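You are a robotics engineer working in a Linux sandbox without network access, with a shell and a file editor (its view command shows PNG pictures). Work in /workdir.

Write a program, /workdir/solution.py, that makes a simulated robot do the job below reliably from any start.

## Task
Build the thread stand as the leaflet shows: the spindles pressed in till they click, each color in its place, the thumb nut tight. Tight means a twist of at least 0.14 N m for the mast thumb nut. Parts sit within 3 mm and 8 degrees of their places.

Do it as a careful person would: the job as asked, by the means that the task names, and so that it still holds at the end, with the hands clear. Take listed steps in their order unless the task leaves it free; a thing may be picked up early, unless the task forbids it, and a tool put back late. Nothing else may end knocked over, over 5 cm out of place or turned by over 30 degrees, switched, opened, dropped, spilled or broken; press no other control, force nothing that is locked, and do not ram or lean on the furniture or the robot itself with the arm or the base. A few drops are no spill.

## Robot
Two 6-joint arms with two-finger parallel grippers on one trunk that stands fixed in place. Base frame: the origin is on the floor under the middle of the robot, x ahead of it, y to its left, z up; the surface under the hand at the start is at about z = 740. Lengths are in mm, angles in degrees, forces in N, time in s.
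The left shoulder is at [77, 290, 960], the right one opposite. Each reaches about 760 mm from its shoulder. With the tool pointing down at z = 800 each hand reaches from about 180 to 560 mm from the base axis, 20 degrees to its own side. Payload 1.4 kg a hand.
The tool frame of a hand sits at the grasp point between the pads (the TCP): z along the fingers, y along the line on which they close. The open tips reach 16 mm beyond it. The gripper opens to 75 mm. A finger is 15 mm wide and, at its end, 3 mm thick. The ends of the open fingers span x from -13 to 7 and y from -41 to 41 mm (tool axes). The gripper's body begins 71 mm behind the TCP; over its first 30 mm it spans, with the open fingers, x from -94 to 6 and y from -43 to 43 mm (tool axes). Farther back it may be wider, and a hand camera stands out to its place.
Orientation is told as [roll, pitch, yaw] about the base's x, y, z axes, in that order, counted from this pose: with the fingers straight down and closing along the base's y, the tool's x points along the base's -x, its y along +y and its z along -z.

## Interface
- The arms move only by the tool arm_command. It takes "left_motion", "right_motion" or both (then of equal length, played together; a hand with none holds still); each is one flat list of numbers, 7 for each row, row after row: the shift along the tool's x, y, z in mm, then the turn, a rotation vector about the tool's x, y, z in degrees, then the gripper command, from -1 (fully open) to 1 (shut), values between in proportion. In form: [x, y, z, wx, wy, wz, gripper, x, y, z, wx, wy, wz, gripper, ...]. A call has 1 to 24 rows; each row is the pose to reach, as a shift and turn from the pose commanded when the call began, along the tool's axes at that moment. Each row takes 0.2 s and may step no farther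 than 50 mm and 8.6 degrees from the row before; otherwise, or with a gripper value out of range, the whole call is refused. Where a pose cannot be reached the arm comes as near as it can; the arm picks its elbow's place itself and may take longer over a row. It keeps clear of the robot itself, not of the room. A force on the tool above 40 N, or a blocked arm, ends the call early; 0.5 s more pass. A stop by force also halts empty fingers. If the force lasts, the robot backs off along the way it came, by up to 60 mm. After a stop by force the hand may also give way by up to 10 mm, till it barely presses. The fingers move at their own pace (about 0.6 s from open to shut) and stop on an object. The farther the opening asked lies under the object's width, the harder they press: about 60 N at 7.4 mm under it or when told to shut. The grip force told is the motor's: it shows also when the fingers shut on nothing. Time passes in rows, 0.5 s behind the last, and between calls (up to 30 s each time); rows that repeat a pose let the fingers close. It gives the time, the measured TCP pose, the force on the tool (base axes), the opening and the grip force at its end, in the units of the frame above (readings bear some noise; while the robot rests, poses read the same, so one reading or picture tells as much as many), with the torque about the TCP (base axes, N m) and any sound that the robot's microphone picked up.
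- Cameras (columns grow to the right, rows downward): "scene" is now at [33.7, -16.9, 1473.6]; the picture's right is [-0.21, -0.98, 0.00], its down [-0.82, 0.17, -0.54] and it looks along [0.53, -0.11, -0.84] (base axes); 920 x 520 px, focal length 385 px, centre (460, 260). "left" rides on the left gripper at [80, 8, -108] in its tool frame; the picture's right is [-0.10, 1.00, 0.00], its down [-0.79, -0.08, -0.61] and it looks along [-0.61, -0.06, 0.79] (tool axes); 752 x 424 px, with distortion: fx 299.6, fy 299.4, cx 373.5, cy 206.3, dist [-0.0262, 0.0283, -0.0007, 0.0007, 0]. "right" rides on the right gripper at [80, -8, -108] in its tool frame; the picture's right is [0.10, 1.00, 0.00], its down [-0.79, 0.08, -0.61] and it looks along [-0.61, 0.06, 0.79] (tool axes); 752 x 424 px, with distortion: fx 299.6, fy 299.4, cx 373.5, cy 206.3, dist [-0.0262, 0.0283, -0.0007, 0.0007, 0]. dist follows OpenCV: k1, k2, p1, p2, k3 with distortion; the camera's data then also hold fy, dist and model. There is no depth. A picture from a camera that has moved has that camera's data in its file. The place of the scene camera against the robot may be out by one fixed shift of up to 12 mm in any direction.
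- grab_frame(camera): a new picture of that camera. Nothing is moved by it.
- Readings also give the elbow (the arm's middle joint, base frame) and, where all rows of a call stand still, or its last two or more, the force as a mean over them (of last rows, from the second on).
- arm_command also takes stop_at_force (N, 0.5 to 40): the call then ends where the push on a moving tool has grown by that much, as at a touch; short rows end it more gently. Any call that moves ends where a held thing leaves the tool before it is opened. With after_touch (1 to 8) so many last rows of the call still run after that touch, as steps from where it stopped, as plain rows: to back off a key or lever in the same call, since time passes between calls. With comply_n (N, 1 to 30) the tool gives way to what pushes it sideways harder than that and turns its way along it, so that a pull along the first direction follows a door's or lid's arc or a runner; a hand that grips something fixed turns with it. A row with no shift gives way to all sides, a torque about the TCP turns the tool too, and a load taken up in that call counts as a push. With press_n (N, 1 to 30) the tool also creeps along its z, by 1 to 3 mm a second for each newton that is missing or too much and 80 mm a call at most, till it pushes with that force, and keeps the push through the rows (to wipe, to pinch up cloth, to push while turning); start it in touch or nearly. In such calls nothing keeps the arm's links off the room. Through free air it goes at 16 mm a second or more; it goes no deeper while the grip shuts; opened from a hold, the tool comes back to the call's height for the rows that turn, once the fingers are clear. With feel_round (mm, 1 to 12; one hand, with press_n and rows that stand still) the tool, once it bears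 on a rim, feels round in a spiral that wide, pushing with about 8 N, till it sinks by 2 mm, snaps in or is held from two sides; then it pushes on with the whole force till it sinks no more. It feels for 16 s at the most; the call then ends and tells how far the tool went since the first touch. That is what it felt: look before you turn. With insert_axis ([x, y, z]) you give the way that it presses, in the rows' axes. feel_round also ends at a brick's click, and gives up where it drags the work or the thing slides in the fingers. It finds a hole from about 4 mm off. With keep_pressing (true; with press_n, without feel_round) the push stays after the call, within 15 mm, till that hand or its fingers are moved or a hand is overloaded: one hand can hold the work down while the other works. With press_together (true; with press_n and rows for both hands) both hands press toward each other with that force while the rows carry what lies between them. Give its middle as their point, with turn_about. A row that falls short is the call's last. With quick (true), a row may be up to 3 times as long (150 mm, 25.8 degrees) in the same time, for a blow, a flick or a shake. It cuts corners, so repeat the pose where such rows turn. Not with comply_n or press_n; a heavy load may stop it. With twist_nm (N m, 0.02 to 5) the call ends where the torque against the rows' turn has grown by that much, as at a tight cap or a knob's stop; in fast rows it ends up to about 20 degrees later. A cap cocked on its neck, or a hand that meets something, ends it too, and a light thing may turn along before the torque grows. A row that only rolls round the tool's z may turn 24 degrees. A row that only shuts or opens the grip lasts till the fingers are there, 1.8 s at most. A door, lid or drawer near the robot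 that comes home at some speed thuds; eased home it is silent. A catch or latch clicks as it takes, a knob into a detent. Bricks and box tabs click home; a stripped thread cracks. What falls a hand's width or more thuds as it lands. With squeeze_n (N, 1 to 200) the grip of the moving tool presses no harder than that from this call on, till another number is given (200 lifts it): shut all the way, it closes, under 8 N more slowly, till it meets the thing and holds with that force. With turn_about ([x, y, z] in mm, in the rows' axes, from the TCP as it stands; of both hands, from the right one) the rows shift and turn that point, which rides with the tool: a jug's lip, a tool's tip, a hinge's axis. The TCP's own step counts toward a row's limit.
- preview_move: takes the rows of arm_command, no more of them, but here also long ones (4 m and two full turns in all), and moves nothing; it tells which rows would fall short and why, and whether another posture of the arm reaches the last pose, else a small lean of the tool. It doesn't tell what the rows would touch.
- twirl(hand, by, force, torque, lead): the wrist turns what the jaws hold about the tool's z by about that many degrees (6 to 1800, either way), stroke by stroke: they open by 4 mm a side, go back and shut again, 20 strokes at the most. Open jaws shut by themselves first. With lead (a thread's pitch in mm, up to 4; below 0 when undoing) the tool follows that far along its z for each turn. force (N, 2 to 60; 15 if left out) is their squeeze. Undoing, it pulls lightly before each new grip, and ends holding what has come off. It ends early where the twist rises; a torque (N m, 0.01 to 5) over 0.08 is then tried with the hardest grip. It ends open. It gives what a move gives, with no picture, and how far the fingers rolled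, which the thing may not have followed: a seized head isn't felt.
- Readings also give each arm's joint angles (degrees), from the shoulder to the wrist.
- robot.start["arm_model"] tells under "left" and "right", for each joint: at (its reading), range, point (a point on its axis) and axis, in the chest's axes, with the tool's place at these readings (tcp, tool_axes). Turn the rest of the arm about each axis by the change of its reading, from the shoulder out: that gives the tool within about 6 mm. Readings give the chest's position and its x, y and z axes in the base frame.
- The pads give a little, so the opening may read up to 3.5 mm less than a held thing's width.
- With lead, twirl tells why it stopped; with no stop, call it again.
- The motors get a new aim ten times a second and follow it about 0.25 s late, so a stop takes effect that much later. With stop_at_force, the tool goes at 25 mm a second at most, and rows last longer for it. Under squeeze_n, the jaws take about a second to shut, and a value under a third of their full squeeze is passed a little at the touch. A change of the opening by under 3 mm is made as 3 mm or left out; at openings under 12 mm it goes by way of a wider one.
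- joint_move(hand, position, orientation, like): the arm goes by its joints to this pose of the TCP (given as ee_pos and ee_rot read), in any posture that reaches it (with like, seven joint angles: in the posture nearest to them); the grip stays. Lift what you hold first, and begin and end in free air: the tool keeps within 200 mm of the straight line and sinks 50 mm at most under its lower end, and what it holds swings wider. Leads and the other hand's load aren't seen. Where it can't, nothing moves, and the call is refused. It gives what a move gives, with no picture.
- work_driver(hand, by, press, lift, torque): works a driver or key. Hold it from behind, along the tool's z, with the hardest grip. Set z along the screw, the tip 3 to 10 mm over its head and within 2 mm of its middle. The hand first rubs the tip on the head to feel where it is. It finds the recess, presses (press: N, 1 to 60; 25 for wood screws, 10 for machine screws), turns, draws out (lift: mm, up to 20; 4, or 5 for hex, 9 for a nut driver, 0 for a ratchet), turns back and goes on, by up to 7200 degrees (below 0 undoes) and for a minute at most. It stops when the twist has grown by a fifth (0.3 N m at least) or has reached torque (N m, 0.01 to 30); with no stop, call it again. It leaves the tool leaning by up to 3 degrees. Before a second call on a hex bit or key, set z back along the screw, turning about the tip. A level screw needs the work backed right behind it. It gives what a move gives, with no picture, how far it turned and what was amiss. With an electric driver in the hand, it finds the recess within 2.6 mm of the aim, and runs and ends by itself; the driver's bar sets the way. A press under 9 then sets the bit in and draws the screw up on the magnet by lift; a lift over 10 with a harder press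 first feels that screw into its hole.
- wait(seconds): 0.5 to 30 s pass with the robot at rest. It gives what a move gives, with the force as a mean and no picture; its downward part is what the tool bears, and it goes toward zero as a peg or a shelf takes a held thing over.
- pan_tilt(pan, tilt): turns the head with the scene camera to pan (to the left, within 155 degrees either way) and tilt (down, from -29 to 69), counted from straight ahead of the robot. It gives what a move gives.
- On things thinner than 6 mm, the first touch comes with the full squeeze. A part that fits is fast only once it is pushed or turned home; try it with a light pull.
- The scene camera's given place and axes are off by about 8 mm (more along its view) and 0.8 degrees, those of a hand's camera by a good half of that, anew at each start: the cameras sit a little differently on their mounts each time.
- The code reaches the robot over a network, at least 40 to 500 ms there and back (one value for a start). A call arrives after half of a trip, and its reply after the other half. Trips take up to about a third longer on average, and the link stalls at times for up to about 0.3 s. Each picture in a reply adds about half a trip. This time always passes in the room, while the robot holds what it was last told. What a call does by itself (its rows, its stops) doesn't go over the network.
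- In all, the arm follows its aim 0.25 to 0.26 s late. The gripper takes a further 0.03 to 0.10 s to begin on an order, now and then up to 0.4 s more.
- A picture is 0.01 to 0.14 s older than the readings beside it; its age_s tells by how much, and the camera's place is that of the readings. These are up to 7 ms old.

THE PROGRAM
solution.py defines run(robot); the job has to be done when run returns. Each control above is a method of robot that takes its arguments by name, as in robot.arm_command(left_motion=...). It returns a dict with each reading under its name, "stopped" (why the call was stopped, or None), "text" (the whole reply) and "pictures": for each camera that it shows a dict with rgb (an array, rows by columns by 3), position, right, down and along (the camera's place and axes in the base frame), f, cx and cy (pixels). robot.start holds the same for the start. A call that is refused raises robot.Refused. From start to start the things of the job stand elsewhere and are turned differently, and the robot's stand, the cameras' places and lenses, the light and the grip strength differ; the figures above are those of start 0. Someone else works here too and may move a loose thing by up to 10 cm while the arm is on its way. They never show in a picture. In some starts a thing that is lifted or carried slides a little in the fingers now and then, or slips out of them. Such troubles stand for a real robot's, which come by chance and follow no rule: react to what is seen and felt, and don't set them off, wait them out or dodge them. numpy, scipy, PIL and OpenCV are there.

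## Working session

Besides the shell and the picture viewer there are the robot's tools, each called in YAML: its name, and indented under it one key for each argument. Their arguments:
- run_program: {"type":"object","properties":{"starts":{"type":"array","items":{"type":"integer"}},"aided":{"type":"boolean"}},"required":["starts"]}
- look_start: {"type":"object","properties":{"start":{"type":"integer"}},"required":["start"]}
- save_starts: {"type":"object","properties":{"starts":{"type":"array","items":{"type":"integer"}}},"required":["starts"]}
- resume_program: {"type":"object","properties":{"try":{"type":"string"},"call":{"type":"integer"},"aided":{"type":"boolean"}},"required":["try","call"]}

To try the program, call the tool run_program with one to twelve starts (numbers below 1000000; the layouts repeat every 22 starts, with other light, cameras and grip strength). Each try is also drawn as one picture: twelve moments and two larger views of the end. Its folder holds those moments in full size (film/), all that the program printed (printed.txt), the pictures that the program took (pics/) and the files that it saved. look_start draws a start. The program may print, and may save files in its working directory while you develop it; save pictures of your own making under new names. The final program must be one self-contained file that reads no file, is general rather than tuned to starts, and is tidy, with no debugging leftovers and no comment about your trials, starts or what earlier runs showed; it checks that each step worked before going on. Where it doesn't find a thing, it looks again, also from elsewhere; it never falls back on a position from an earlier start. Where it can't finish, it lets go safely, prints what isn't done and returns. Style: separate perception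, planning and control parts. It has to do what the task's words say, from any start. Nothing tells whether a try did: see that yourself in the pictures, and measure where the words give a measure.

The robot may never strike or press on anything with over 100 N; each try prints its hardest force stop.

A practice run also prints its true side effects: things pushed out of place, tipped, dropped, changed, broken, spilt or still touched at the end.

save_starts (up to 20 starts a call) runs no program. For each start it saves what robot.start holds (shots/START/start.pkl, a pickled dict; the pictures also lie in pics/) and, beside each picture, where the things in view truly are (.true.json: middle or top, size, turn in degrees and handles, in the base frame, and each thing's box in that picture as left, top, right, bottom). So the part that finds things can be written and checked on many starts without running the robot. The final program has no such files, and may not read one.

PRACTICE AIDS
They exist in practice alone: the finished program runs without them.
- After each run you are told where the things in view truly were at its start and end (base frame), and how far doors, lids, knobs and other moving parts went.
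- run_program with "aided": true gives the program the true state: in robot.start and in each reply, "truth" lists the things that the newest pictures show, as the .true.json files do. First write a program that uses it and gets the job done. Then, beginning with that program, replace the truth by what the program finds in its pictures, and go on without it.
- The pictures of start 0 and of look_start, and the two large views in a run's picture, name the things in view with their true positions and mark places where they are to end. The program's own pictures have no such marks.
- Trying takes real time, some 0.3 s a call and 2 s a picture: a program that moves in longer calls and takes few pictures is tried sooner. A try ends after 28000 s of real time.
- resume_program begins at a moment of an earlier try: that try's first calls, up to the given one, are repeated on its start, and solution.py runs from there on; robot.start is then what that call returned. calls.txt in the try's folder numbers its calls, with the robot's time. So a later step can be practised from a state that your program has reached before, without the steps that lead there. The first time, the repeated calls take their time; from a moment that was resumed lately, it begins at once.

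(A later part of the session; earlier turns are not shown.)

```bash
cd /workdir && cat src/n_job.py src/m_fitting_in.py
```

```text
import numpy as np
from m_fitting_in import *
from tracing import trace

# ======================================================================== the job

ATTEMPTS = 9


class Job:
    """Builds the stand in the leaflet's order, and keeps a list of what is still to do."""

    def __init__(self, robot):
        self.link, self.world = Link(robot), World()
        self.world.arms = [Arm(self.link, "left"), Arm(self.link, "right")]
        self.to_do = ["bobbin", "mast", "spindles", "cone holders", "cones", "guide bar", "thumb nut"]
        self.awkward = []

    def run(self):
        world = self.world
        colours = self.get_ready()
        self.fit(BOBBIN, [Place(BOBBIN_SEAT)])
        mast, = self.fit(MAST, [Place(MAST_SEAT)])
        spindles = self.fit(SPINDLE, [Place(seat) for seat in SPINDLE_SEATS])
        holders = self.fit(HOLDER, [Place(at(0, 0, COLLAR), spindle) for spindle in spindles])
        self.fit(CONE, [Place(at(0, 0, FLANGE), holder) for holder in holders], colours)
        bar, = self.fit(BAR, [Place(at(0, 0, MAST_SHOULDER), mast)])
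        nut, = (part for part in world.parts if part.kind is NUT)
        self.persist(self.fasten, nut, Place(at(0, 0, BAR_THICKNESS + THREAD_START), bar))
        self.to_do = [f"check of the {part.name}" for part in self.persist(unseen_parts, world)]
        if self.to_do:
            raise Mishap("not all parts show in their places")

    def get_ready(self):
        """Finds everything. Gives the cones' colours from left to right."""
        world = self.world
        for arm in world.arms:
            arm.jump(parking_reading(arm))
        colours = survey_room(self.link, world)
        loose = [*(Part(CONE, colour=colour) for colour in colours), Part(NUT), *(Part(HOLDER) for _ in range(3)), Part(BOBBIN)]
        world.parts = [Part(MAST, MAST_ON_BEARERS, 1.0), Part(BAR, BAR_ON_BEARERS, 1.0),
                       *(Part(SPINDLE, seat, 1.0) for seat in RACK_SEATS), *loose]
        view = clear_view(world)
        find_stand(world, view)
        spot_parts(world, view)
        for arm in world.arms:
            self.persist(calibrate, world, arm)
        for part in sorted(world.placed(), key=lambda part: -part.middle[1]):
            if part.doubt > 2 and not self.persist(locate, world, part):
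                part.lose()
        for part in loose:
            self.persist(make_sure_of, world, part)
        stand = [(shape, world.base @ T) for shape, T in FINISHED_STAND]
        self.awkward = [part for part in loose if part.kind is not BOBBIN and not stays_handy(world, part, stand)]
        trace("step", self, "ready")
        return colours

    def persist(self, action, *arguments):
        """Does the action, putting things right and trying again where it goes wrong."""
        for attempt in range(ATTEMPTS):
            try:
                if attempt:
                    self.recover(attempt)
                return action(*arguments)
            except Mishap as mishap:
                trace("mishap", self, mishap)
                last = mishap
        raise last

    def recover(self, attempt):
        """Draws the hands back and looks for the stand; every other time, a held part is put down."""
        world = self.world
        for arm in world.arms:
            withdraw(world, arm)
        find_stand(world, clear_view(world))
        for arm in world.arms:
            if arm.held and attempt % 2 == 0:
                put_aside(world, arm, is_urgent=attempt > 2)

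    def fit(self, kind, places, colours=None):
        """Puts a part of the kind at each of the places. Gives the parts."""
        parts = []
        for place, colour in zip(places, colours or [None] * len(places)):
            candidates = [part for part in self.world.parts if part.kind is kind and part.colour == colour and not part.place]
            part = min(candidates, key=lambda part: (part not in self.awkward, part.T is None, -part.whereabouts[1]))
            self.awkward = [other for other in self.awkward if other is not part and not self.persist(self.move_aside, other)]
            self.persist(self.install, part, place)
            parts.append(part)
            trace("step", self, part.name)
        self.to_do.pop(0)
        return parts

    def move_aside(self, part):
        """Moves a part to a free spot if a hand can get at it. Tells whether it could."""
        world = self.world
        if world.holder_of(part):
            put_aside(world, world.holder_of(part))
            return True
        take_stock(world)
        make_sure_of(world, part)
        transfer = plan_staging(world, part)
        trace("plan", part, transfer)
        if transfer:
            take(world, part, transfer)
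            set_down(world, transfer.arm, transfer.goal)
        return transfer is not None

    def fetch(self, part, place):
        """Gets the part into a hand that can bring it to its place, by way of free spots if need be."""
        world = self.world
        for _ in range(5):
            make_sure_of(world, part)
            goal, rise = world.pose_of(place), part.kind.entry + HOVER
            transfer = plan_transfer(world, part, goal, rise + 10)
            trace("plan", part, transfer)
            if transfer is None:
                self.make_room(part)
                continue
            is_threaded = norm(place_of(part.T - goal)[:2]) < 5
            take(world, part, transfer, rise - height_over(goal, part.T) if is_threaded else LIFT)
            if transfer.final:
                return
            set_down(world, transfer.arm, transfer.goal)
        raise Mishap(f"no hand can bring the {part.name} to its place")

    def make_room(self, part):
        neighbours = [other for other in self.world.placed(part) if other.kind.round and not other.place
                      and other.kind is not SPINDLE and norm(other.middle - part.middle) < 120]
        if not any(self.move_aside(other) for other in sorted(neighbours, key=lambda other: norm(other.middle - part.middle))):
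            part.dead_ends.append(part.middle)
            part.lose()
            raise Mishap(f"no hand can get at the {part.name}")

    def install(self, part, place):
        world = self.world
        if not world.holder_of(part):
            view = take_stock(world, part)
            if is_found_in_place(world, part, place):
                return world.seat(part, place)
            if part.T is not None and part.level and seems_moved(view, part):
                part.doubt = 12.0
            self.fetch(part, place)
        arm = world.holder_of(part)
        put_in(world, arm, place)
        if not sits_in_place(world, [arm, other_arm(world, arm)], part, place):
            raise Mishap(f"the {part.name} doesn't sit in its place")
        world.seat(part, place)

    def fasten(self, nut, place):
        """Sets the nut on its thread, runs it down, and tightens it on the bar once that stands square."""
        world, bar = self.world, place.host
        if not nut.place:
            self.install(nut, place)
            trace("step", self, "nut on")
        screwing = Screwing(world, nut)
        screwing.approach()
        screwing.run_down(1.0)
        if abs(bar_skew(world, bar) - 1) > 1.5:
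            screwing.leave()
            centre_bar(world, bar, 1.5)
            screwing.approach()
        trace("step", self, "run down")
        screwing.tighten()
        screwing.leave()

    def finish(self):
        """Puts down what is still held, and takes the hands away."""
        for arm in self.world.arms:
            try:
                withdraw(self.world, arm)
                if arm.held:
                    put_aside(self.world, arm)
                park(self.world, arm)
            except Mishap as mishap:
                print(f"The {arm.name} hand couldn't be cleared: {mishap}.")


def run(robot):
    job = Job(robot)
    try:
        job.run()
        print("The thread stand is built.")
    except Mishap as mishap:
        print(f"Stopped: {mishap}. Not done: {', '.join(job.to_do)}.")
    finally:
        job.finish()
import numpy as np
from l_finding import *
from tracing import trace

# ======================================================================== control: putting the parts together

TIGHT = 0.2  # N m


def measure_held(world, arm, place, looks, is_posted):
    """Corrects where the held part is over its place, by its hand's camera and by the other's from up to so many sides."""
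    part, helper = arm.held, other_arm(world, arm)
    foot = apply(world.pose_of(place), (part.kind.entry + HOVER + part.shape.bounds[0][2]) * Z)
    sighting, tried = HeldSighting(world, arm), [foot - place_of(arm.tool @ arm.mount)]
    for look in range(looks):
        if look or not is_posted:
            is_moved = post_lookout(world, [helper], foot, subjects=[part, place.host], sights=tried, elevation=35.0, distance=180.0)
            if look and not is_moved:
                break
        sighting.add_side_view(helper)
        tried = [*sighting.sights, foot - sighting.views[-1].eye]
        if sighting.doubt < 0.55:
            break
    sighting.conclude()
    trace("note", "measured", len(sighting.views), len(sighting.sights), round(sighting.doubt, 2))
    if looks > 1 and not sighting.sights:
        raise Mishap("the stand isn't where it was")


def line_up(world, arm, place):
    """Sets the held part right over its place. Gives the pose that it is to go down to."""
    part, hover, goal = arm.held, arm.held.kind.entry + HOVER, world.pose_of(place)
    if norm(place_of(part.T - raised(goal, hover))) > 15:
        carry_over(world, arm, goal, hover + 10)
    for attempt in range(4):
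        measure_held(world, arm, place, 3 if attempt else 1, attempt > 0)
        goal = part.kind.like(world.pose_of(place), part.T)
        miss = difference(raised(goal, hover), part.T)
        trace("line_up", arm, part, miss, "")
        arm.settle(raised(goal, hover))
        if attempt and norm(miss[:2]) < 3.5 and norm(miss[3:]) < 2.5:
            break
    return goal


def holding_at(arm, goal, height):
    """The tool's pose when the held part is so high over the goal."""
    return raised(goal, height) @ inverse(arm.in_hand)


def rubbing(arm, aim, force, radius, rounds):
    """Aims that press the held part down where this aim has it, and lead it round that place."""
    count = 8 * rounds + 1
    outward = np.minimum(np.linspace(0.6, 1, count), np.arange(count)[::-1])[:, None] * heading(45.0 * np.arange(count))
    return arm.loaded(shifted(aim, radius * outward), force * (0.4 * outward - Z))


def tap_in(arm, goal, entry):
    """Lowers the held part onto an opening, in the middle and then round it, till it goes in. Else it lifts it off."""
    kind = arm.held.kind
    if height_over(goal, arm.lead) < entry - 2.5:
        return True
    arm.settle(raised(goal, entry + HOVER))
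    spots = [np.zeros(3)] * 3 + list(1.1 * heading(np.arange(5) * 144)) + list(2.2 * heading(30 + np.arange(7) * 154))
    way = (place_of(raised(goal, entry - 1.5)) - place_of(arm.lead)) * (0.7, 0.7, 1)
    touching = nudged(arm.aim, difference(arm.calibration.reading_for(shifted(arm.tool, way)), arm.reading))
    above = arm.aim
    for tap, spot in enumerate(spots):
        descent = nudged(above, np.outer(eased(norm(place_of(touching - above)) / 3), difference(touching, above)))
        pressing = arm.loaded(touching, -kind.touch * np.outer((0.35, 0.7, 1), Z))
        arm.must_play(np.r_[[above], descent, pressing, rubbing(arm, touching, kind.touch, 1.0, min(tap, 1))])
        trace("bear", arm, goal)
        if height_over(goal, arm.lead) < entry - 2.5:
            return True
        landed = place_of(arm.lead) - place_of(raised(goal, height_over(goal, arm.lead)))
        touching = shifted(touching, 0.8 * (spot - landed))
        above = shifted(touching, 6 * Z)
    arm.glide(holding_at(arm, goal, kind.entry + HOVER), pace=3.0)
    return False


def slide_home(arm, goal):
    """Lowers a part that has entered till it sits. Tells whether it does."""
    arm.glide(holding_at(arm, goal, -1.5), pace=6.0)
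    trace("slid", arm, goal)
    for firmness in (1.0, 1.5, 2.0, 2.5):
        height = height_over(goal, arm.lead)
        if height < 1.5:
            break
        centre = arm.calibration.reading_for(holding_at(arm, goal, height - 1))
        arm.must_play(rubbing(arm, centre, firmness * arm.held.kind.touch, firmness, 2))
        trace("rub", arm, goal)
    return height_over(goal, arm.lead) < 3.0


def click_in(arm, goal):
    """Pushes the held part down its axis, harder each time, till it clicks. Tells whether it went home."""
    shares = np.r_[eased(7), 1, 1, 1, 1 - eased(4)]
    for force in (24, 30, 35):
        arm.link.heard.clear()
        stopped = arm.play(arm.loaded(arm.reading, -np.outer(np.maximum(shares * force, 3), axis_of(goal))))
        trace("pressed", arm, goal, stopped)
        if any("snap" in sound or "click" in sound for sound in arm.link.heard):
            return True
    return abs(height_over(goal, arm.lead)) < 1.5


def put_in(world, arm, place):
    """Fits the held part to its place and lets go. A cone's wide mouth needs no feeling for."""
    part = arm.held
    for _ in range(2):
        goal = line_up(world, arm, place)
        world.base_was_touched()
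        if part.kind is CONE or all(tap_in(arm, goal, entry) for entry in part.kind.entries):
            break
    else:
        raise Mishap(f"the {part.name} doesn't go in")
    if part.kind is SPINDLE and not click_in(arm, goal):
        raise Mishap("the spindle doesn't click")
    if part.kind is not SPINDLE and not slide_home(arm, goal):
        raise Mishap(f"the {part.name} sticks on its way in")
    let_go(arm)
    part.level, part.doubt = False, 12.0


def centre_bar(world, bar, bias=0.0):
    """Turns the bar square to the base within its play, by shutting two fingers on one of its wires."""
    goal = pose(turn_about(Z, bias) @ axes_of(world.base), place_of(bar.T))
    plan = plan_pinch(world, bar, goal)
    if plan is None:
        raise Mishap("no hand can get at the guide bar's wires")
    arm, tool = plan
    park(world, other_arm(world, arm))
    arm.open_to(PINCH_OPENING)
    travel(world, arm, backed(tool, BACK_OFF))
    for distance in (20, 0):
        see_stand(world, arm)
        tool = shifted(tool, place_of(bar.T) - place_of(goal))
        goal = pose(axes_of(goal), place_of(bar.T))
        arm.glide(backed(tool, distance), pace=5.0)
    arm.settle(tool, across=0.8, along=3.0)
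    arm.close(20)
    arm.open_to(PINCH_OPENING)
    arm.glide(backed(tool, BACK_OFF), pace=6.0)
    see_stand(world, arm)
    trace("note", "bar", bar_skew(world, bar))


def bar_skew(world, bar):
    return difference(bar.T, world.base)[5]


class Screwing:
    """Turns the nut on its thread, stroke by stroke."""

    OPENING = 42.0

    def __init__(self, world, nut):
        self.world, self.nut, self.bar = world, nut, nut.place.host
        plan = plan_strokes(world, nut)
        if plan is None:
            raise Mishap("no hand can turn the thumb nut")
        self.arm, self.grip, self.first, self.last = plan

    def _tools(self, angles):
        return pose(turn_about(Z, angles), place_of(self.nut.T)) @ self.grip.holding

    @property
    def gap(self):
        return height_over(self.bar.T, self.nut.T) - BAR_THICKNESS

    def look(self):
        if not see_stand(self.world, self.arm, self.nut):
            self.world.unseat(self.nut)
            raise Mishap("the thumb nut doesn't show on the mast")
        self.nut.place.offset = at(0, 0, BAR_THICKNESS + self.gap)
        trace("gap", self)

    def approach(self):
        park(self.world, other_arm(self.world, self.arm))
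        self.arm.open_to(self.OPENING)
        travel(self.world, self.arm, backed(self._tools(self.first), BACK_OFF))
        for distance in (20, 0):
            self.look()
            self.arm.glide(backed(self._tools(self.first), distance), pace=5.0)

    def leave(self):
        self.arm.glide(backed(self.arm.tool, BACK_OFF), pace=6.0)

    def stroke(self, squeeze, torque, span):
        """Grips the nut, turns it by span degrees at most and goes back. Tells whether it resisted with the torque."""
        arm, start = self.arm, self._tools(self.first)
        arm.settle(start, across=1.5, along=1.5, tries=3)
        angles = self.first + max(self.last - self.first, -span) * eased(13.3)
        aims = arm.calibration.reading_for(self._tools(angles))
        has_resisted = arm.close_and_twist(squeeze, aims, torque)
        trace("stroke", self, squeeze, has_resisted)
        if abs(arm.opening - self.grip.width) > 5:
            raise Mishap("the fingers missed the thumb nut")
        reached = norm(difference(aims, arm.reading)[:, 3:]).argmin()
        arm.open_to(self.OPENING, aims[reached::-1])
        return has_resisted

    def run_down(self, gap):
        """Spins the nut with a light grip till it is within gap mm of the bar, or resists."""
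        for _ in range(14):
            self.look()
            strokes = int(np.clip((self.gap - gap) / 0.5, 1, 4))
            if self.gap < gap or any(self.stroke(20, 0.11, 120) for _ in range(strokes)) and self.gap < 1.5:
                return
        raise Mishap("the thumb nut doesn't go down its thread")

    def tighten(self):
        """Turns the nut home, then on in short strokes till it resists with well over the twist that is asked for."""
        for _ in range(10):
            if self.stroke(20, 0.11, 120):
                break
            self.look()
        for squeeze in (32, 32, 32, 38, 38, 44, 44, 50, 50, 60):
            self.look()
            if self.stroke(squeeze, TIGHT, 25):
                return self.look()
        raise Mishap("the thumb nut doesn't get tight")
```

```bash
cd /workdir && cat src/j_sight.py src/k_handling.py
```

```text
import numpy as np
from a_geometry import *
from c_things import *
from d_fitting import *
from e_calibration import *
from f_world import *
from i_survey import *
from tracing import trace

# ======================================================================== perception: the parts in the hands' cameras

FOUND = 0.33  # the least share of a part's edges that must show where they should
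BLURS = (4, 2, 1.2, 0.8)


def likeliest(view, starts, reach, others, count):
    """The bodies and their twists that match the picture best when slid by up to reach mm."""
    scored = []
    for body, twists in starts:
        freedom = body.freedoms[0]
        score, twists = search(view, [body], twists, freedom, reach * view.scale(freedom.pivot), others)
        scored.append((score, body, twists))
    return best_of(scored, count)


class Sighting:
    """Pictures from the arms' cameras, placed by the board, the base and what sits on it. Parts can be fitted in."""

    def __init__(self, world, *arms):
        self.world, self.views, self.hands, self.twists = world, [], {}, {}
        self.base = Body(BASE, world.base, Freedom(place_of(world.base), world.base_covariance))
        self.parts = {}
        for part in world.seated:
            self.parts[part] = self.seated_body(part, part.place, part.kind.slack)
        self.landmarks = [Body(BOARD, np.eye(4)), self.base, *self.parts.values()]
        for arm in arms:
            self.add(arm)

    def seated_body(self, part, place, slack):
        host = self.parts[place.host] if place.host else self.base
        T = host.T @ place.offset
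        return Body(part.shape, T, Freedom(place_of(T), scatter(*slack)), *host.freedoms)

    @property
    def bodies(self):
        return list(dict.fromkeys([*self.landmarks, *self.parts.values()]))

    def add(self, arm):
        """Takes a picture with the arm's camera, and places it by the landmarks that show in it."""
        self.hands[arm] = Freedom(place_of(arm.tool), arm.calibration.spread())
        view = arm.view()
        view.occluders, view.freedoms = self.world.grippers(arm), [self.hands[arm]]
        fit = anchor(view, self.landmarks, self.world.occluders(*self.world.seated))
        holds = fit.support() > 0.3 and len(fit.matches()) > 50
        view.ignored = [body for body in self.landmarks if not holds or fit.support(body) < 0.25]
        if holds:
            self.twists = {**self.twists, **fit.twists}
        self.views.append(view)
        trace("anchor", self, arm, view, fit)

    def _others(self, part):
        landmarks = [(body.shape, displaced(body.T, body.freedoms, self.twists)) for body in self.landmarks]
        return self.world.occluders(part, *self.parts) + landmarks

    def find(self, part, guesses, reach):
        """Fits the part in, if a view shows it within reach mm of one of the guesses (a body and its twist)."""
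        others = self._others(part)
        starts = [(body, {**self.twists, body.freedoms[0]: twist}) for body, twist in guesses]
        for view in self.views:
            body, fit = max(((body, Fit([view], [body], twists, others, BLURS, 2.0, only=body.freedoms[:1]))
                             for body, twists in [starts[0], *likeliest(view, starts, reach, others, 2)]),
                            key=lambda pair: pair[1].merit)
            trace("find", self, part, body, fit)
            if fit.support() > FOUND:
                self.parts[part], self.twists = body, fit.twists
                return True
        return False

    def fit(self, twists):
        return Fit(self.views, self.bodies, twists, self.world.occluders(*self.parts), (*BLURS, 0.6), 2.5)

    def conclude(self):
        """Fits everything together, and updates the world and the arms' calibration by it."""
        world, fit = self.world, self.fit(self.twists)
        world.base, world.base_covariance = fit.pose(self.base), fit.covariance(self.base.freedoms[0])
        for part, body in self.parts.items():
            part.T = fit.pose(body)
        for arm, freedom in self.hands.items():
            if arm.held in self.parts:
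                arm.in_hand = inverse(nudged(arm.tool, fit.twists.get(freedom, np.zeros(6)))) @ arm.held.T
            arm.calibration.learn(fit.twists.get(freedom, np.zeros(6)), fit.covariance(freedom))
            arm.update()
        trace("conclude", self, fit)
        return fit


class HeldSighting(Sighting):
    """Pictures of the part in an arm's hand: from that hand's camera, and then from the other's.

    sights are the lines of sight along which both the part and the stand show.
    """

    def __init__(self, world, arm):
        super().__init__(world, arm)
        self.arm, self.part, self.sights = arm, arm.held, []
        pivot, axes, wobble = place_of(arm.tool), axes_of(arm.tool), arm.held.kind.wobble
        slide = Freedom(pivot, scatter((1.5, 0.6, 1.5), (wobble, 5, wobble), axes))
        self.body = Body(arm.held.shape, arm.tool @ arm.as_gripped, slide, self.hands[arm])
        known = twist_about(pivot, arm.held.T, self.body.T)
        for angle, reach in ((16, 8), (44, 16)):
            turns = [np.r_[0, 0, 0, axes[:, 1] * each] for each in sorted(steps(angle, 4), key=abs)]
            if self.find(arm.held, [(self.body, known + each) for each in turns], reach):
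                return
        raise Mishap(f"the {arm.held.name} doesn't show in the hand")

    def add_side_view(self, helper):
        self.add(helper)
        view, starts = self.views[-1], [self.twists]
        if not self.sights:
            reach = 9 * view.scale(self.part.middle)
            starts.append(search(view, [self.body], self.twists, self.hands[self.arm], reach, self._others(self.part))[1])
        fit = max(map(self.fit, starts), key=lambda fit: fit.merit)
        self.twists = fit.twists
        self.sights = [place_of(self.part.T) - view.eye for view in self.views if fit.support(self.body, view) > 0.25
                       and len(fit.matches(view=view)) > len(fit.matches(self.body, view)) + 60]

    @property
    def doubt(self):
        """Within about how many mm the part's place over the stand is known."""
        information = np.eye(3) / 3 ** 2
        for sight in self.sights:
            information += (np.eye(3) - np.outer(unit(sight), unit(sight))) * (600 / norm(sight)) ** 2
        return np.sqrt(np.linalg.eigvalsh(np.linalg.inv(information)[:2, :2]).max())


def lying_body(shape, T, level, doubt, turn_doubt):
    spreads = ((doubt, doubt, 0.4), (0.2, 0.2, turn_doubt)) if level else ((doubt, doubt, 2.0), turn_doubt + 2)
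    return Body(shape, T, Freedom(apply(T, shape.middle), scatter(*spreads)))


def attitudes(world, part):
    """The poses in which a part that was spotted may lie, in groups; each after whether it is level."""
    kind, middle = part.kind, part.middle
    ground = (*middle[:2], world.level_at(middle))
    low = (*middle[:2], min(world.level_at(middle + 0.7 * part.shape.radius * out) for out in heading(np.arange(8) * 45)))
    groups = [(part.level, [part.T])]
    if min(kind.rests):
        flat = min(kind.rests)
        for turns in bearing(axis_of(part.T)) + steps(12, 3) + [[0], [180]]:
            groups.append((True, [kind.resting(ground, flat, azimuth) for azimuth in turns]))
            groups += [(False, [kind.resting(low, flat + slope, azimuth) for azimuth in turns]) for slope in (-25, -10, 10, 25)]
    elif not kind.round:
        for turns in bearing(part.T[:3, 0]) + steps(12, 4) + [[0], [180]]:
            groups += [(True, [kind.resting(ground, tilt, azimuth) for azimuth in turns]) for tilt in (0, 180)]
            groups += [(False, [kind.resting(ground, tilt, azimuth) for azimuth in turns]) for tilt in (-12, 12)]
    else:
        groups += [(True, [kind.resting(ground, tilt, 0)]) for tilt in ((0,) if kind is BOBBIN else (0, 180))]
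        for half in (0, 180):
            groups.append((True, [kind.resting(ground, max(kind.rests), azimuth) for azimuth in range(half, half + 180, 8)]))
            for tilt in range(16, 90 if kind is BOBBIN else 130, 16):
                turns = np.arange(half, half + 180, 16 / np.sin(np.radians(tilt)))
                groups.append((False, [kind.resting(low, tilt, azimuth) for azimuth in turns]))
    return groups


class Candidate:
    """A way in which a spotted part may lie, fitted to all the pictures of it."""

    def __init__(self, world, part, views, body, twists, is_level):
        others = world.occluders(part) + [(BASE, world.base)]
        fit = Fit(views, [body], twists, others, BLURS, 2.0)
        self.body, self.twists, self.is_level, self.T = body, fit.twists, is_level, fit.pose(body)
        self.middle, self.supports = apply(self.T, part.shape.middle), [fit.support(view=view) for view in views]
        solids = [(BASE, world.base), *world.clutter, *((other.shape, other.T) for other in world.placed(part) if other.doubt <= 2)]
        has_room = min(shape.distance(apply(inverse(T), self.middle)) for shape, T in solids) > 2
        is_plausible = has_room and any(colour_match(view.at(displaced(view.camera, view.freedoms, fit.twists)), part, self.T, others) > 0.4
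                                        for view in views)
        weight = (1.15 if is_level else 1) * np.exp(-(norm(self.middle - part.middle) / (35 + part.shape.radius / 2)) ** 2)
        self.evidence = is_plausible * weight * max((fit.matches() - 0.2).sum() - 0.3 * fit.values @ fit.values, 0)


class Recognition:
    """Finds out how a part that was only spotted lies, by pictures from more and more sides."""

    def __init__(self, world, part):
        self.world, self.part, self.views, self.candidates = world, part, [], []

    def add(self, view):
        world, part = self.world, self.part
        others = world.occluders(part) + [(BASE, world.base)]
        starts = [(candidate.body, candidate.twists, candidate.is_level) for candidate in self.candidates[:8]]
        for is_level, poses in attitudes(world, part):
            spreads = scatter((12, 12, 0.6), (0.3, 0.3, 5)) if is_level else scatter((12, 12, 4), 8)
            guesses = [(Body(part.shape, T, Freedom(apply(T, part.shape.middle), spreads)), {}) for T in poses]
            (body, twists), = likeliest(view, guesses, 10 + part.shape.radius / 2, others, 1)
            starts.append((body, Fit([view], [body], twists, others, BLURS, 2.0, only=body.freedoms).twists, is_level))
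        self.views.append(view)
        self.candidates = sorted((Candidate(world, part, self.views, *start) for start in starts), key=lambda each: -each.evidence)
        trace("recognise", self)

    @property
    def best(self):
        return self.candidates[0]

    @property
    def lead(self):
        """By what share the best candidate is ahead of those that truly differ from it."""
        best, widest = self.best, 160 if self.part.kind is BOBBIN else 181
        rivals = [each.evidence for each in self.candidates
                  if 20 < angle_between(axis_of(each.T), axis_of(best.T)) < widest or norm(each.middle - best.middle) > 8]
        return (best.evidence - max(rivals, default=0)) / max(best.evidence, 1)

    @property
    def is_sure(self):
        best = self.best
        if len(self.views) == 1:
            return best.is_level and best.supports[0] > 0.48 and self.lead > 0.2
        is_slender = self.part.shape.radius > 40  # any long edge in the room matches much of such a part
        return sorted(best.supports)[-2] > (0.48 if is_slender else 0.38) and self.lead > (0.08 if len(self.views) == 2 else 0)

    @property
    def is_hopeless(self):
        return not self.best.evidence or max(self.best.supports) < 0.2 + 0.1 * len(self.views)


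def placed_view(world, arm):
    """A new picture from the arm's camera, at its true pose as far as that can be told."""
    sighting = Sighting(world, arm)
    sighting.conclude()
    view = sighting.views[0].at(arm.tool @ arm.mount)
    view.freedoms = [Freedom(place_of(arm.tool), arm.calibration.spread())]
    return view


def see_lying(world, arm, part):
    """Corrects the pose of a loose part by a new picture. Tells whether it is still there."""
    sighting = Sighting(world, arm)
    found = sighting.find(part, [(lying_body(part.shape, part.T, part.level, part.doubt + 1, 2), np.zeros(6))], part.doubt + 8)
    sighting.conclude()
    if found:
        part.doubt = 2.0
    return found


def see_held(world, arm):
    """Corrects how the part lies in the arm's hand."""
    HeldSighting(world, arm).conclude()


def sits_in_place(world, arms, part, place):
    """Whether the part shows in its place about as well as anywhere above it. Where it shows, its pose is corrected."""
    sighting = Sighting(world, *arms)
    loose, home = (sighting.seated_body(part, place, slack) for slack in (((2, 2, 8), 3), ((0.7, 0.7, 0.7), 2)))
    guesses = [(loose, np.r_[0, 0, height, 0, 0, 0]) for height in np.arange(0, part.kind.entry + 1, 4)]
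    if not sighting.find(part, guesses, 3):
        return False
    fit = sighting.conclude()
    part.level, part.doubt = False, 2.0
    others = world.occluders(part) + [(BASE, world.base)]
    at_home = Fit(sighting.views, [home], fit.twists, others, BLURS[1:], 2.5, only=home.freedoms[:1])
    miss = difference(part.T, world.pose_of(place))
    trace("note", "seated", part.name, miss, fit.support(loose), at_home.support(), difference(at_home.pose(home), world.pose_of(place)))
    return norm(miss[:2]) < 3 and norm(miss[3:5]) < 7 and (abs(miss[2]) < 2 or at_home.support() > fit.support(loose) - 0.06)


def seen_in_place(world, arm):
    """The seated parts that show in their places in a new picture."""
    sighting = Sighting(world, arm)
    fit = sighting.conclude()
    trace("note", "shown", [(part.name, round(fit.support(body), 2)) for part, body in sighting.parts.items()])
    return [part for part, body in sighting.parts.items() if fit.support(body) > 0.25]


def see_stand(world, arm, part=None):
    """Updates the arm's calibration and the stand's pose. Tells whether the seated part, or the base, shows."""
    sighting = Sighting(world, arm)
    return sighting.conclude().support(sighting.parts[part] if part else sighting.base) > FOUND
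from contextlib import suppress
import numpy as np
from a_geometry import *
from c_things import *
from f_world import *
from g_planning import *
from h_control import *
from j_sight import *
from tracing import trace

# ======================================================================== control: handling the parts

HOVER = 7.0


def parking_reading(arm):
    return tool_pose((220, 430 * arm.side, 1010), 25 * arm.side)


def travel(world, arm, T):
    route = plan_route(arm, world, arm.postures_for(T))
    if route is None:
        raise Mishap(f"the {arm.name} arm has no free way")
    arm.follow(route)


def park(world, arm):
    if norm(place_of(arm.reading) - place_of(parking_reading(arm))) > 20:
        travel(world, arm, arm.calibration.true_pose(parking_reading(arm)))


def other_arm(world, arm):
    return next(other for other in world.arms if other is not arm)


def post_lookout(world, arms, target, **wishes):
    """Sends the arm that is best placed for it to look at the target. Gives that arm, or None."""
    plans = [plan for arm in arms for plan in plan_lookout(arm, world, target, **wishes)]
    for cost, arm, tool in sorted(plans, key=lambda plan: plan[0])[:30:3]:
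        route = plan_route(arm, world, arm.postures_for(tool))
        trace("lookout", arm, cost, tool, route)
        if route:
            arm.follow(route)
            return arm
    return None


def take(world, part, transfer, rise=LIFT):
    """Grips the part as planned and lifts it."""
    arm, grip, planned = transfer.arm, transfer.grip, part.middle
    park(world, other_arm(world, arm))
    arm.release_opening = opening_for(part.kind, grip)
    arm.open_to(arm.release_opening)
    travel(world, arm, backed(part.T @ transfer.tool_on_part, BACK_OFF))
    for distance in (18, 3):
        if not see_lying(world, arm, part) or norm(part.middle - planned) > 14:
            part.doubt = 12.0
            arm.glide(backed(arm.tool, 30))
            raise Mishap(f"the {part.name} isn't where it was")
        arm.glide(backed(part.T @ transfer.tool_on_part, distance), pace=5.0)
    tool = part.T @ transfer.tool_on_part
    arm.settle(tool, across=1.0, along=1.2)
    arm.close(part.kind.squeeze)
    trace("closed", arm, part, tool)
    if not -4.5 < arm.opening - grip.width < 5 or arm.opening < grip.width / 4:
        part.doubt = 8.0
        part.shunned.append(grip)
        arm.open_to(arm.release_opening)
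        arm.glide(backed(tool, BACK_OFF))
        raise Mishap(f"the fingers missed the {part.name}")
    off = difference(inverse(arm.tool) @ tool, np.eye(4)) * (1, 0, 1, 0, 1, 0)
    arm.hold(part, nudged(np.eye(4), off) @ inverse(grip.holding))
    arm.shift(rise * Z, pace=5.0)
    see_held(world, arm)


def let_go(arm):
    """Opens the fingers round what they hold, and backs off."""
    arm.relax()
    arm.held = None
    arm.open_to(arm.release_opening)
    arm.glide(backed(arm.tool, BACK_OFF), pace=6.0)


def height_over(goal, T):
    return (place_of(T) - place_of(goal)) @ axis_of(goal)


def raised(goal, height):
    return shifted(goal, height * axis_of(goal))


def carry_over(world, arm, goal, rise):
    """Brings the held part to rise mm over the goal, turned as suits the arm."""
    goal = plan_placing(arm, world, goal, rise)
    if goal is None:
        raise Mishap(f"the {arm.held.name} lies badly in the hand")
    travel(world, arm, raised(goal, rise) @ inverse(arm.in_hand))


def set_down(world, arm, goal):
    """Puts the held part down on a level support."""
    part = arm.held
    goal = plan_placing(arm, world, goal, LIFT)
    if goal is None:
        raise Mishap(f"the {part.name} lies badly in the hand")
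    travel(world, arm, shifted(goal, LIFT * Z) @ inverse(arm.in_hand))
    with suppress(Mishap):
        see_held(world, arm)
    goal = part.kind.like(goal, part.T)
    arm.glide(shifted(goal, HOVER * Z) @ inverse(arm.in_hand), pace=5.0)
    arm.settle(shifted(goal, 5 * Z), across=2.0)
    arm.shift(-9 * Z, pace=2.0)
    let_go(arm)
    part.doubt = 8.0
    trace("set_down", part)


def put_aside(world, arm, is_urgent=True):
    """Puts the held part down at a free spot. Unless that is urgent, it is kept if it can't be laid at rest."""
    goal = plan_parting(arm, world, is_urgent)
    if goal is not None:
        set_down(world, arm, goal)
    elif is_urgent:
        raise Mishap(f"the {arm.held.name} can't be put down")


def withdraw(world, arm):
    """Takes the hand, and what it holds, clear of whatever it is near."""
    solids = [(BASE, world.base), (BOARD, np.eye(4)), (TABLE_TOP, np.eye(4)), *world.occluders(arm.held)]

    def room(shape, T):
        return min(shape.gaps(T[None], *solid)[0] for solid in solids)

    if arm.held:
        rise = next((rise for rise in range(0, 90, 5) if room(arm.held.shape, shifted(arm.held.T, rise * Z)) > 5), 0)
        if rise:
            arm.glide(shifted(arm.tool, rise * Z), pace=4.0)
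    elif room(arm.shape, arm.tool) < 10:
        arm.open_to(max(arm.opening, arm.release_opening))
        arm.glide(backed(arm.tool, BACK_OFF), pace=6.0)
```

```bash
cd /workdir && cat src/l_finding.py src/f_world.py
```

```text
from contextlib import suppress
import numpy as np
from k_handling import *
from tracing import trace

# ======================================================================== control: looking for things

HEAD_POSES = ((0, 55), (18, 48), (-18, 48), (0, 42), (0, 65))


def survey_room(link, world):
    """Finds the board, the base and what stands about, and reads the leaflet. Gives the cones' colours in their order."""
    for pan, tilt in HEAD_POSES:
        link.call("pan_tilt", pan=pan, tilt=tilt)
        view = link.view("scene")
        board = find_board(view)
        leaflet = board and read_leaflet(view.at(board[1]))
        if leaflet:
            break
    else:
        raise Mishap("the parts board and the leaflet don't show")
    (robot_base, camera), (colours, sheet) = board, leaflet
    for arm in world.arms:
        arm.calibration = Calibration(arm.chain, robot_base, arm.posture)
        arm.update()
    world.head = Head(link, camera)
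    world.fixtures = [(TRUNK, robot_base), (BEYOND_TABLE, np.eye(4))]
    world.clutter = [(shape, np.eye(4)) for shape in (sheet, *Survey(view.at(camera), world).clutter())]
    return colours


def free_arms(world):
    return [arm for arm in world.arms if not arm.held]


def clear_view(world):
    """A picture from the head with the free arms out of the way."""
    for arm in free_arms(world):
        park(world, arm)
    return world.head.view()


def find_stand(world, view):
    """Follows the base to where the head's picture shows it, if it has moved. Tells whether it shows."""
    T = find_base(view, world)
    if T is not None and (np.abs(difference(T, world.base)) > (2.5, 2.5, 2.5, 1.5, 1.5, 1.5)).any():
        world.move_base(T)
    return T is not None


def calibrate(world, arm):
    """Finds where the hand's camera sits and how the arm's readings are off, by looking at the base."""
    mount, good_looks = None, 0
    for x, y, elevation, distance in ((0, 0, 60, 290), (0, 60, 40, 225), (30, 130, 70, 225), (0, 0, 45, 360), (0, 40, 70, 290)):
        if post_lookout(world, [arm], apply(world.base, (x, y * arm.side, 10)), elevation=elevation, distance=distance):
            if mount is None:
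                mount = find_camera_mount(arm.link.view(arm.name), arm.side, arm.opening)
                arm.mount = arm.mount if mount is None else mount
            good_looks += see_stand(world, arm)
        if good_looks == 3:
            return park(world, arm)
    raise Mishap(f"the {arm.name} hand's camera doesn't show the base")


def locate(world, part):
    """Takes a close look at a part whose place is roughly known, and more from elsewhere if in doubt.

    Tells whether it is there.
    """
    recognition = Recognition(world, part)
    for _ in range(3):
        sights = [part.middle - view.eye for view in recognition.views]
        arm = post_lookout(world, free_arms(world), part.middle, subjects=[part], sights=sights)
        if arm is None:
            break
        recognition.add(placed_view(world, arm))
        if recognition.is_sure:
            part.T, part.level, part.doubt = recognition.best.T, recognition.best.is_level, 2.0
            return True
        if recognition.is_hopeless:
            break
    return False


def leads(world, part):
    """Rough poses at which a lost part may lie: by what is new to the head's camera, by all it shows, then by the hands'."""
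    view, last = clear_view(world), part.lost_at
    if part.backdrop:
        yield from Survey(view, world, part.backdrop).spots(part)[:3]
    yield from Survey(view, world).spots(part)[:3]
    targets = np.array([(0, 0, 0), (140, 0, 0), (-170, 0, 0), *zip(*grid((-120, 120), (-200, 200), 0)), (-40, 380, 0), (-40, -380, 0)])
    for target in [last * (1, 1, 0), *targets[np.argsort(norm(targets - last))]]:
        arm = post_lookout(world, free_arms(world), target * 1.0, distance=290.0)
        if arm:
            yield from Survey(placed_view(world, arm), world).spots(part)[:2]


def search_for(world, part):
    """Looks all over the table for a part that isn't where it was thought to be."""
    part.lose()
    tried = 2 * part.dead_ends
    for T in leads(world, part):
        middle = apply(T, part.shape.middle)
        if sum(norm(middle - other) < 10 + part.shape.radius / 3 for other in tried) < 1 + (len(tried) > 8):
            tried.append(middle)
            part.suspect(T)
            if locate(world, part):
                return
            part.T = None
    raise Mishap(f"the {part.name} doesn't show anywhere")


def spot_parts(world, view):
    """Gives each part that has no pose yet a rough one, by the head's picture."""
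    survey = Survey(view, world)
    for part in world.parts:
        part.backdrop = view
        if part.T is None:
            part.suspect(next(iter(survey.spots(part)), None))


def make_sure_of(world, part):
    if part.T is None or part.doubt > 2 and not locate(world, part):
        search_for(world, part)


def take_stock(world, *without):
    """Looks over the table from the head, and finds again what has been moved."""
    view = clear_view(world)
    if not find_stand(world, view) and not (post_lookout(world, world.arms[:1], place_of(world.base), distance=290.0)
                                            and see_stand(world, world.arms[0])):
        raise Mishap("the base doesn't show")
    loose = world.placed(*world.seated, *without)
    for part in loose:
        if seems_moved(view, part):
            trace("note", "moved?", part.name)
            part.doubt = 12.0
    for part in loose:
        with suppress(Mishap):
            make_sure_of(world, part)
            part.backdrop = view
    return view


def is_found_in_place(world, part, place):
    """Whether a part that was last known to be close to its place sits in it, by a good look from both hands."""
    target = apply(world.pose_of(place), part.shape.middle)
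    if norm((part.whereabouts - target)[:2]) > 30:
        return False
    arms, sights = [], []
    for arm in world.arms:
        if post_lookout(world, [arm], target, subjects=[part, place.host], sights=sights, elevation=40.0):
            arms.append(arm)
            sights.append(target - place_of(arm.tool @ arm.mount))
    return sits_in_place(world, arms, part, place)


def unseen_parts(world):
    """The seated parts that don't show in their places from any side, but for those that the cones cover."""
    unseen = [part for part in world.seated if part.kind not in (SPINDLE, HOLDER)]
    for arm, height in ((arm, height) for height in (60, 160, 10) for arm in world.arms):
        target = apply(world.base, (20, 30 * arm.side, height))
        if unseen and post_lookout(world, [arm], target, subjects=world.seated, elevation=35.0, distance=225.0):
            shown = seen_in_place(world, arm)
            unseen = [part for part in unseen if part not in shown]
            park(world, arm)
    return unseen
import numpy as np
from a_geometry import *
from c_things import *
from d_fitting import *

# ======================================================================== what is known of the room


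class Mishap(Exception):
    """Something didn't go as planned."""


class Part:
    """One part of the kit. T is its pose, None while it is lost; doubt says within how many mm that is known.

    A part lies level if its height and tilt follow from its support. It has a place once it sits on the stand.
    Grips that have failed on it are shunned. backdrop is the head's latest picture with the part where it was known to be.
    """

    def __init__(self, kind, T=None, doubt=12.0, colour=None):
        self.kind, self.shape, self.T, self.doubt, self.colour = kind, kind.shape, T, doubt, colour
        self.name = f"{colour} {kind.name}" if colour else kind.name
        self.level, self.place, self.shunned = True, None, []
        self.backdrop, self.lost_at, self.dead_ends = None, np.zeros(3), []

    def lose(self):
        self.T, self.lost_at = None, self.whereabouts

    def suspect(self, T):
        """Takes the part to lie roughly at T."""
        self.T, self.level, self.doubt = T, True, 12.0

    @property
    def whereabouts(self):
        return self.lost_at if self.T is None else self.middle

    @property
    def middle(self):
        return apply(self.T, self.shape.middle)


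class Place:
    """Where a part belongs: at an offset from the part that carries it, or from the base."""

    def __init__(self, offset, host=None):
        self.offset, self.host = offset, host


class World:
    def __init__(self):
        self.base, self.base_covariance = np.eye(4), scatter((0.3, 0.3, 0), (0, 0, 0.1))
        self.parts, self.seated, self.arms, self.clutter, self.fixtures = [], [], [], [], []
        self.head = None

    def base_was_touched(self):
        self.base_covariance = self.base_covariance + scatter((1.5, 1.5, 0), (0, 0, 0.7))

    def move_base(self, T):
        for part in self.seated:
            part.T = T @ inverse(self.base) @ part.T
        self.base, self.base_covariance = T, scatter((3, 3, 0), (0, 0, 1.5))

    def level_at(self, point):
        """The height of what a loose part would come to rest on from here."""
        for bar in (part for part in self.seated if part.kind is BAR):
            x, y, z = apply(inverse(bar.T), point)
            if abs(x) < 20 and abs(y) < 90 and z > 0:
                return bar.T[2, 3] + BAR_THICKNESS
        x, y, _ = apply(inverse(self.base), point)
        on_base = abs(x) < 56 and abs(y) < 110
        return self.base[2, 3] + (18.0 if x < 18 else 9.7) if on_base else support_level(point)

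    def seat(self, part, place):
        part.T, part.place, part.doubt = self.pose_of(place), place, 1.0
        self.seated.append(part)

    def unseat(self, part):
        part.place, part.doubt = None, 12.0
        self.seated.remove(part)

    def pose_of(self, place):
        return (place.host.T if place.host else self.base) @ place.offset

    def placed(self, *without):
        return [part for part in self.parts if part.T is not None and part not in without]

    def holder_of(self, part):
        return next((arm for arm in self.arms if arm.held is part), None)

    def occluders(self, *without):
        return [(part.shape, part.T) for part in self.placed(*without)]

    def grippers(self, *without):
        return [(gripper_shape(round(arm.opening)), arm.tool) for arm in self.arms if arm not in without]

    def supports(self):
        return [(TABLE_TOP, np.eye(4)), (BOARD, np.eye(4)), (BEARERS, np.eye(4))]

    def obstacles(self, *without):
        """Shapes, their poses, and how much extra room to leave them."""
        return ([(BASE, self.base, 0.0)] + [(*thing, 0.0) for thing in self.clutter + self.fixtures]
                + [(part.shape, part.T, part.doubt) for part in self.placed(*without)]
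                + [(*body, 12.0) for arm in self.arms if arm not in without for body in arm.bodies])
```

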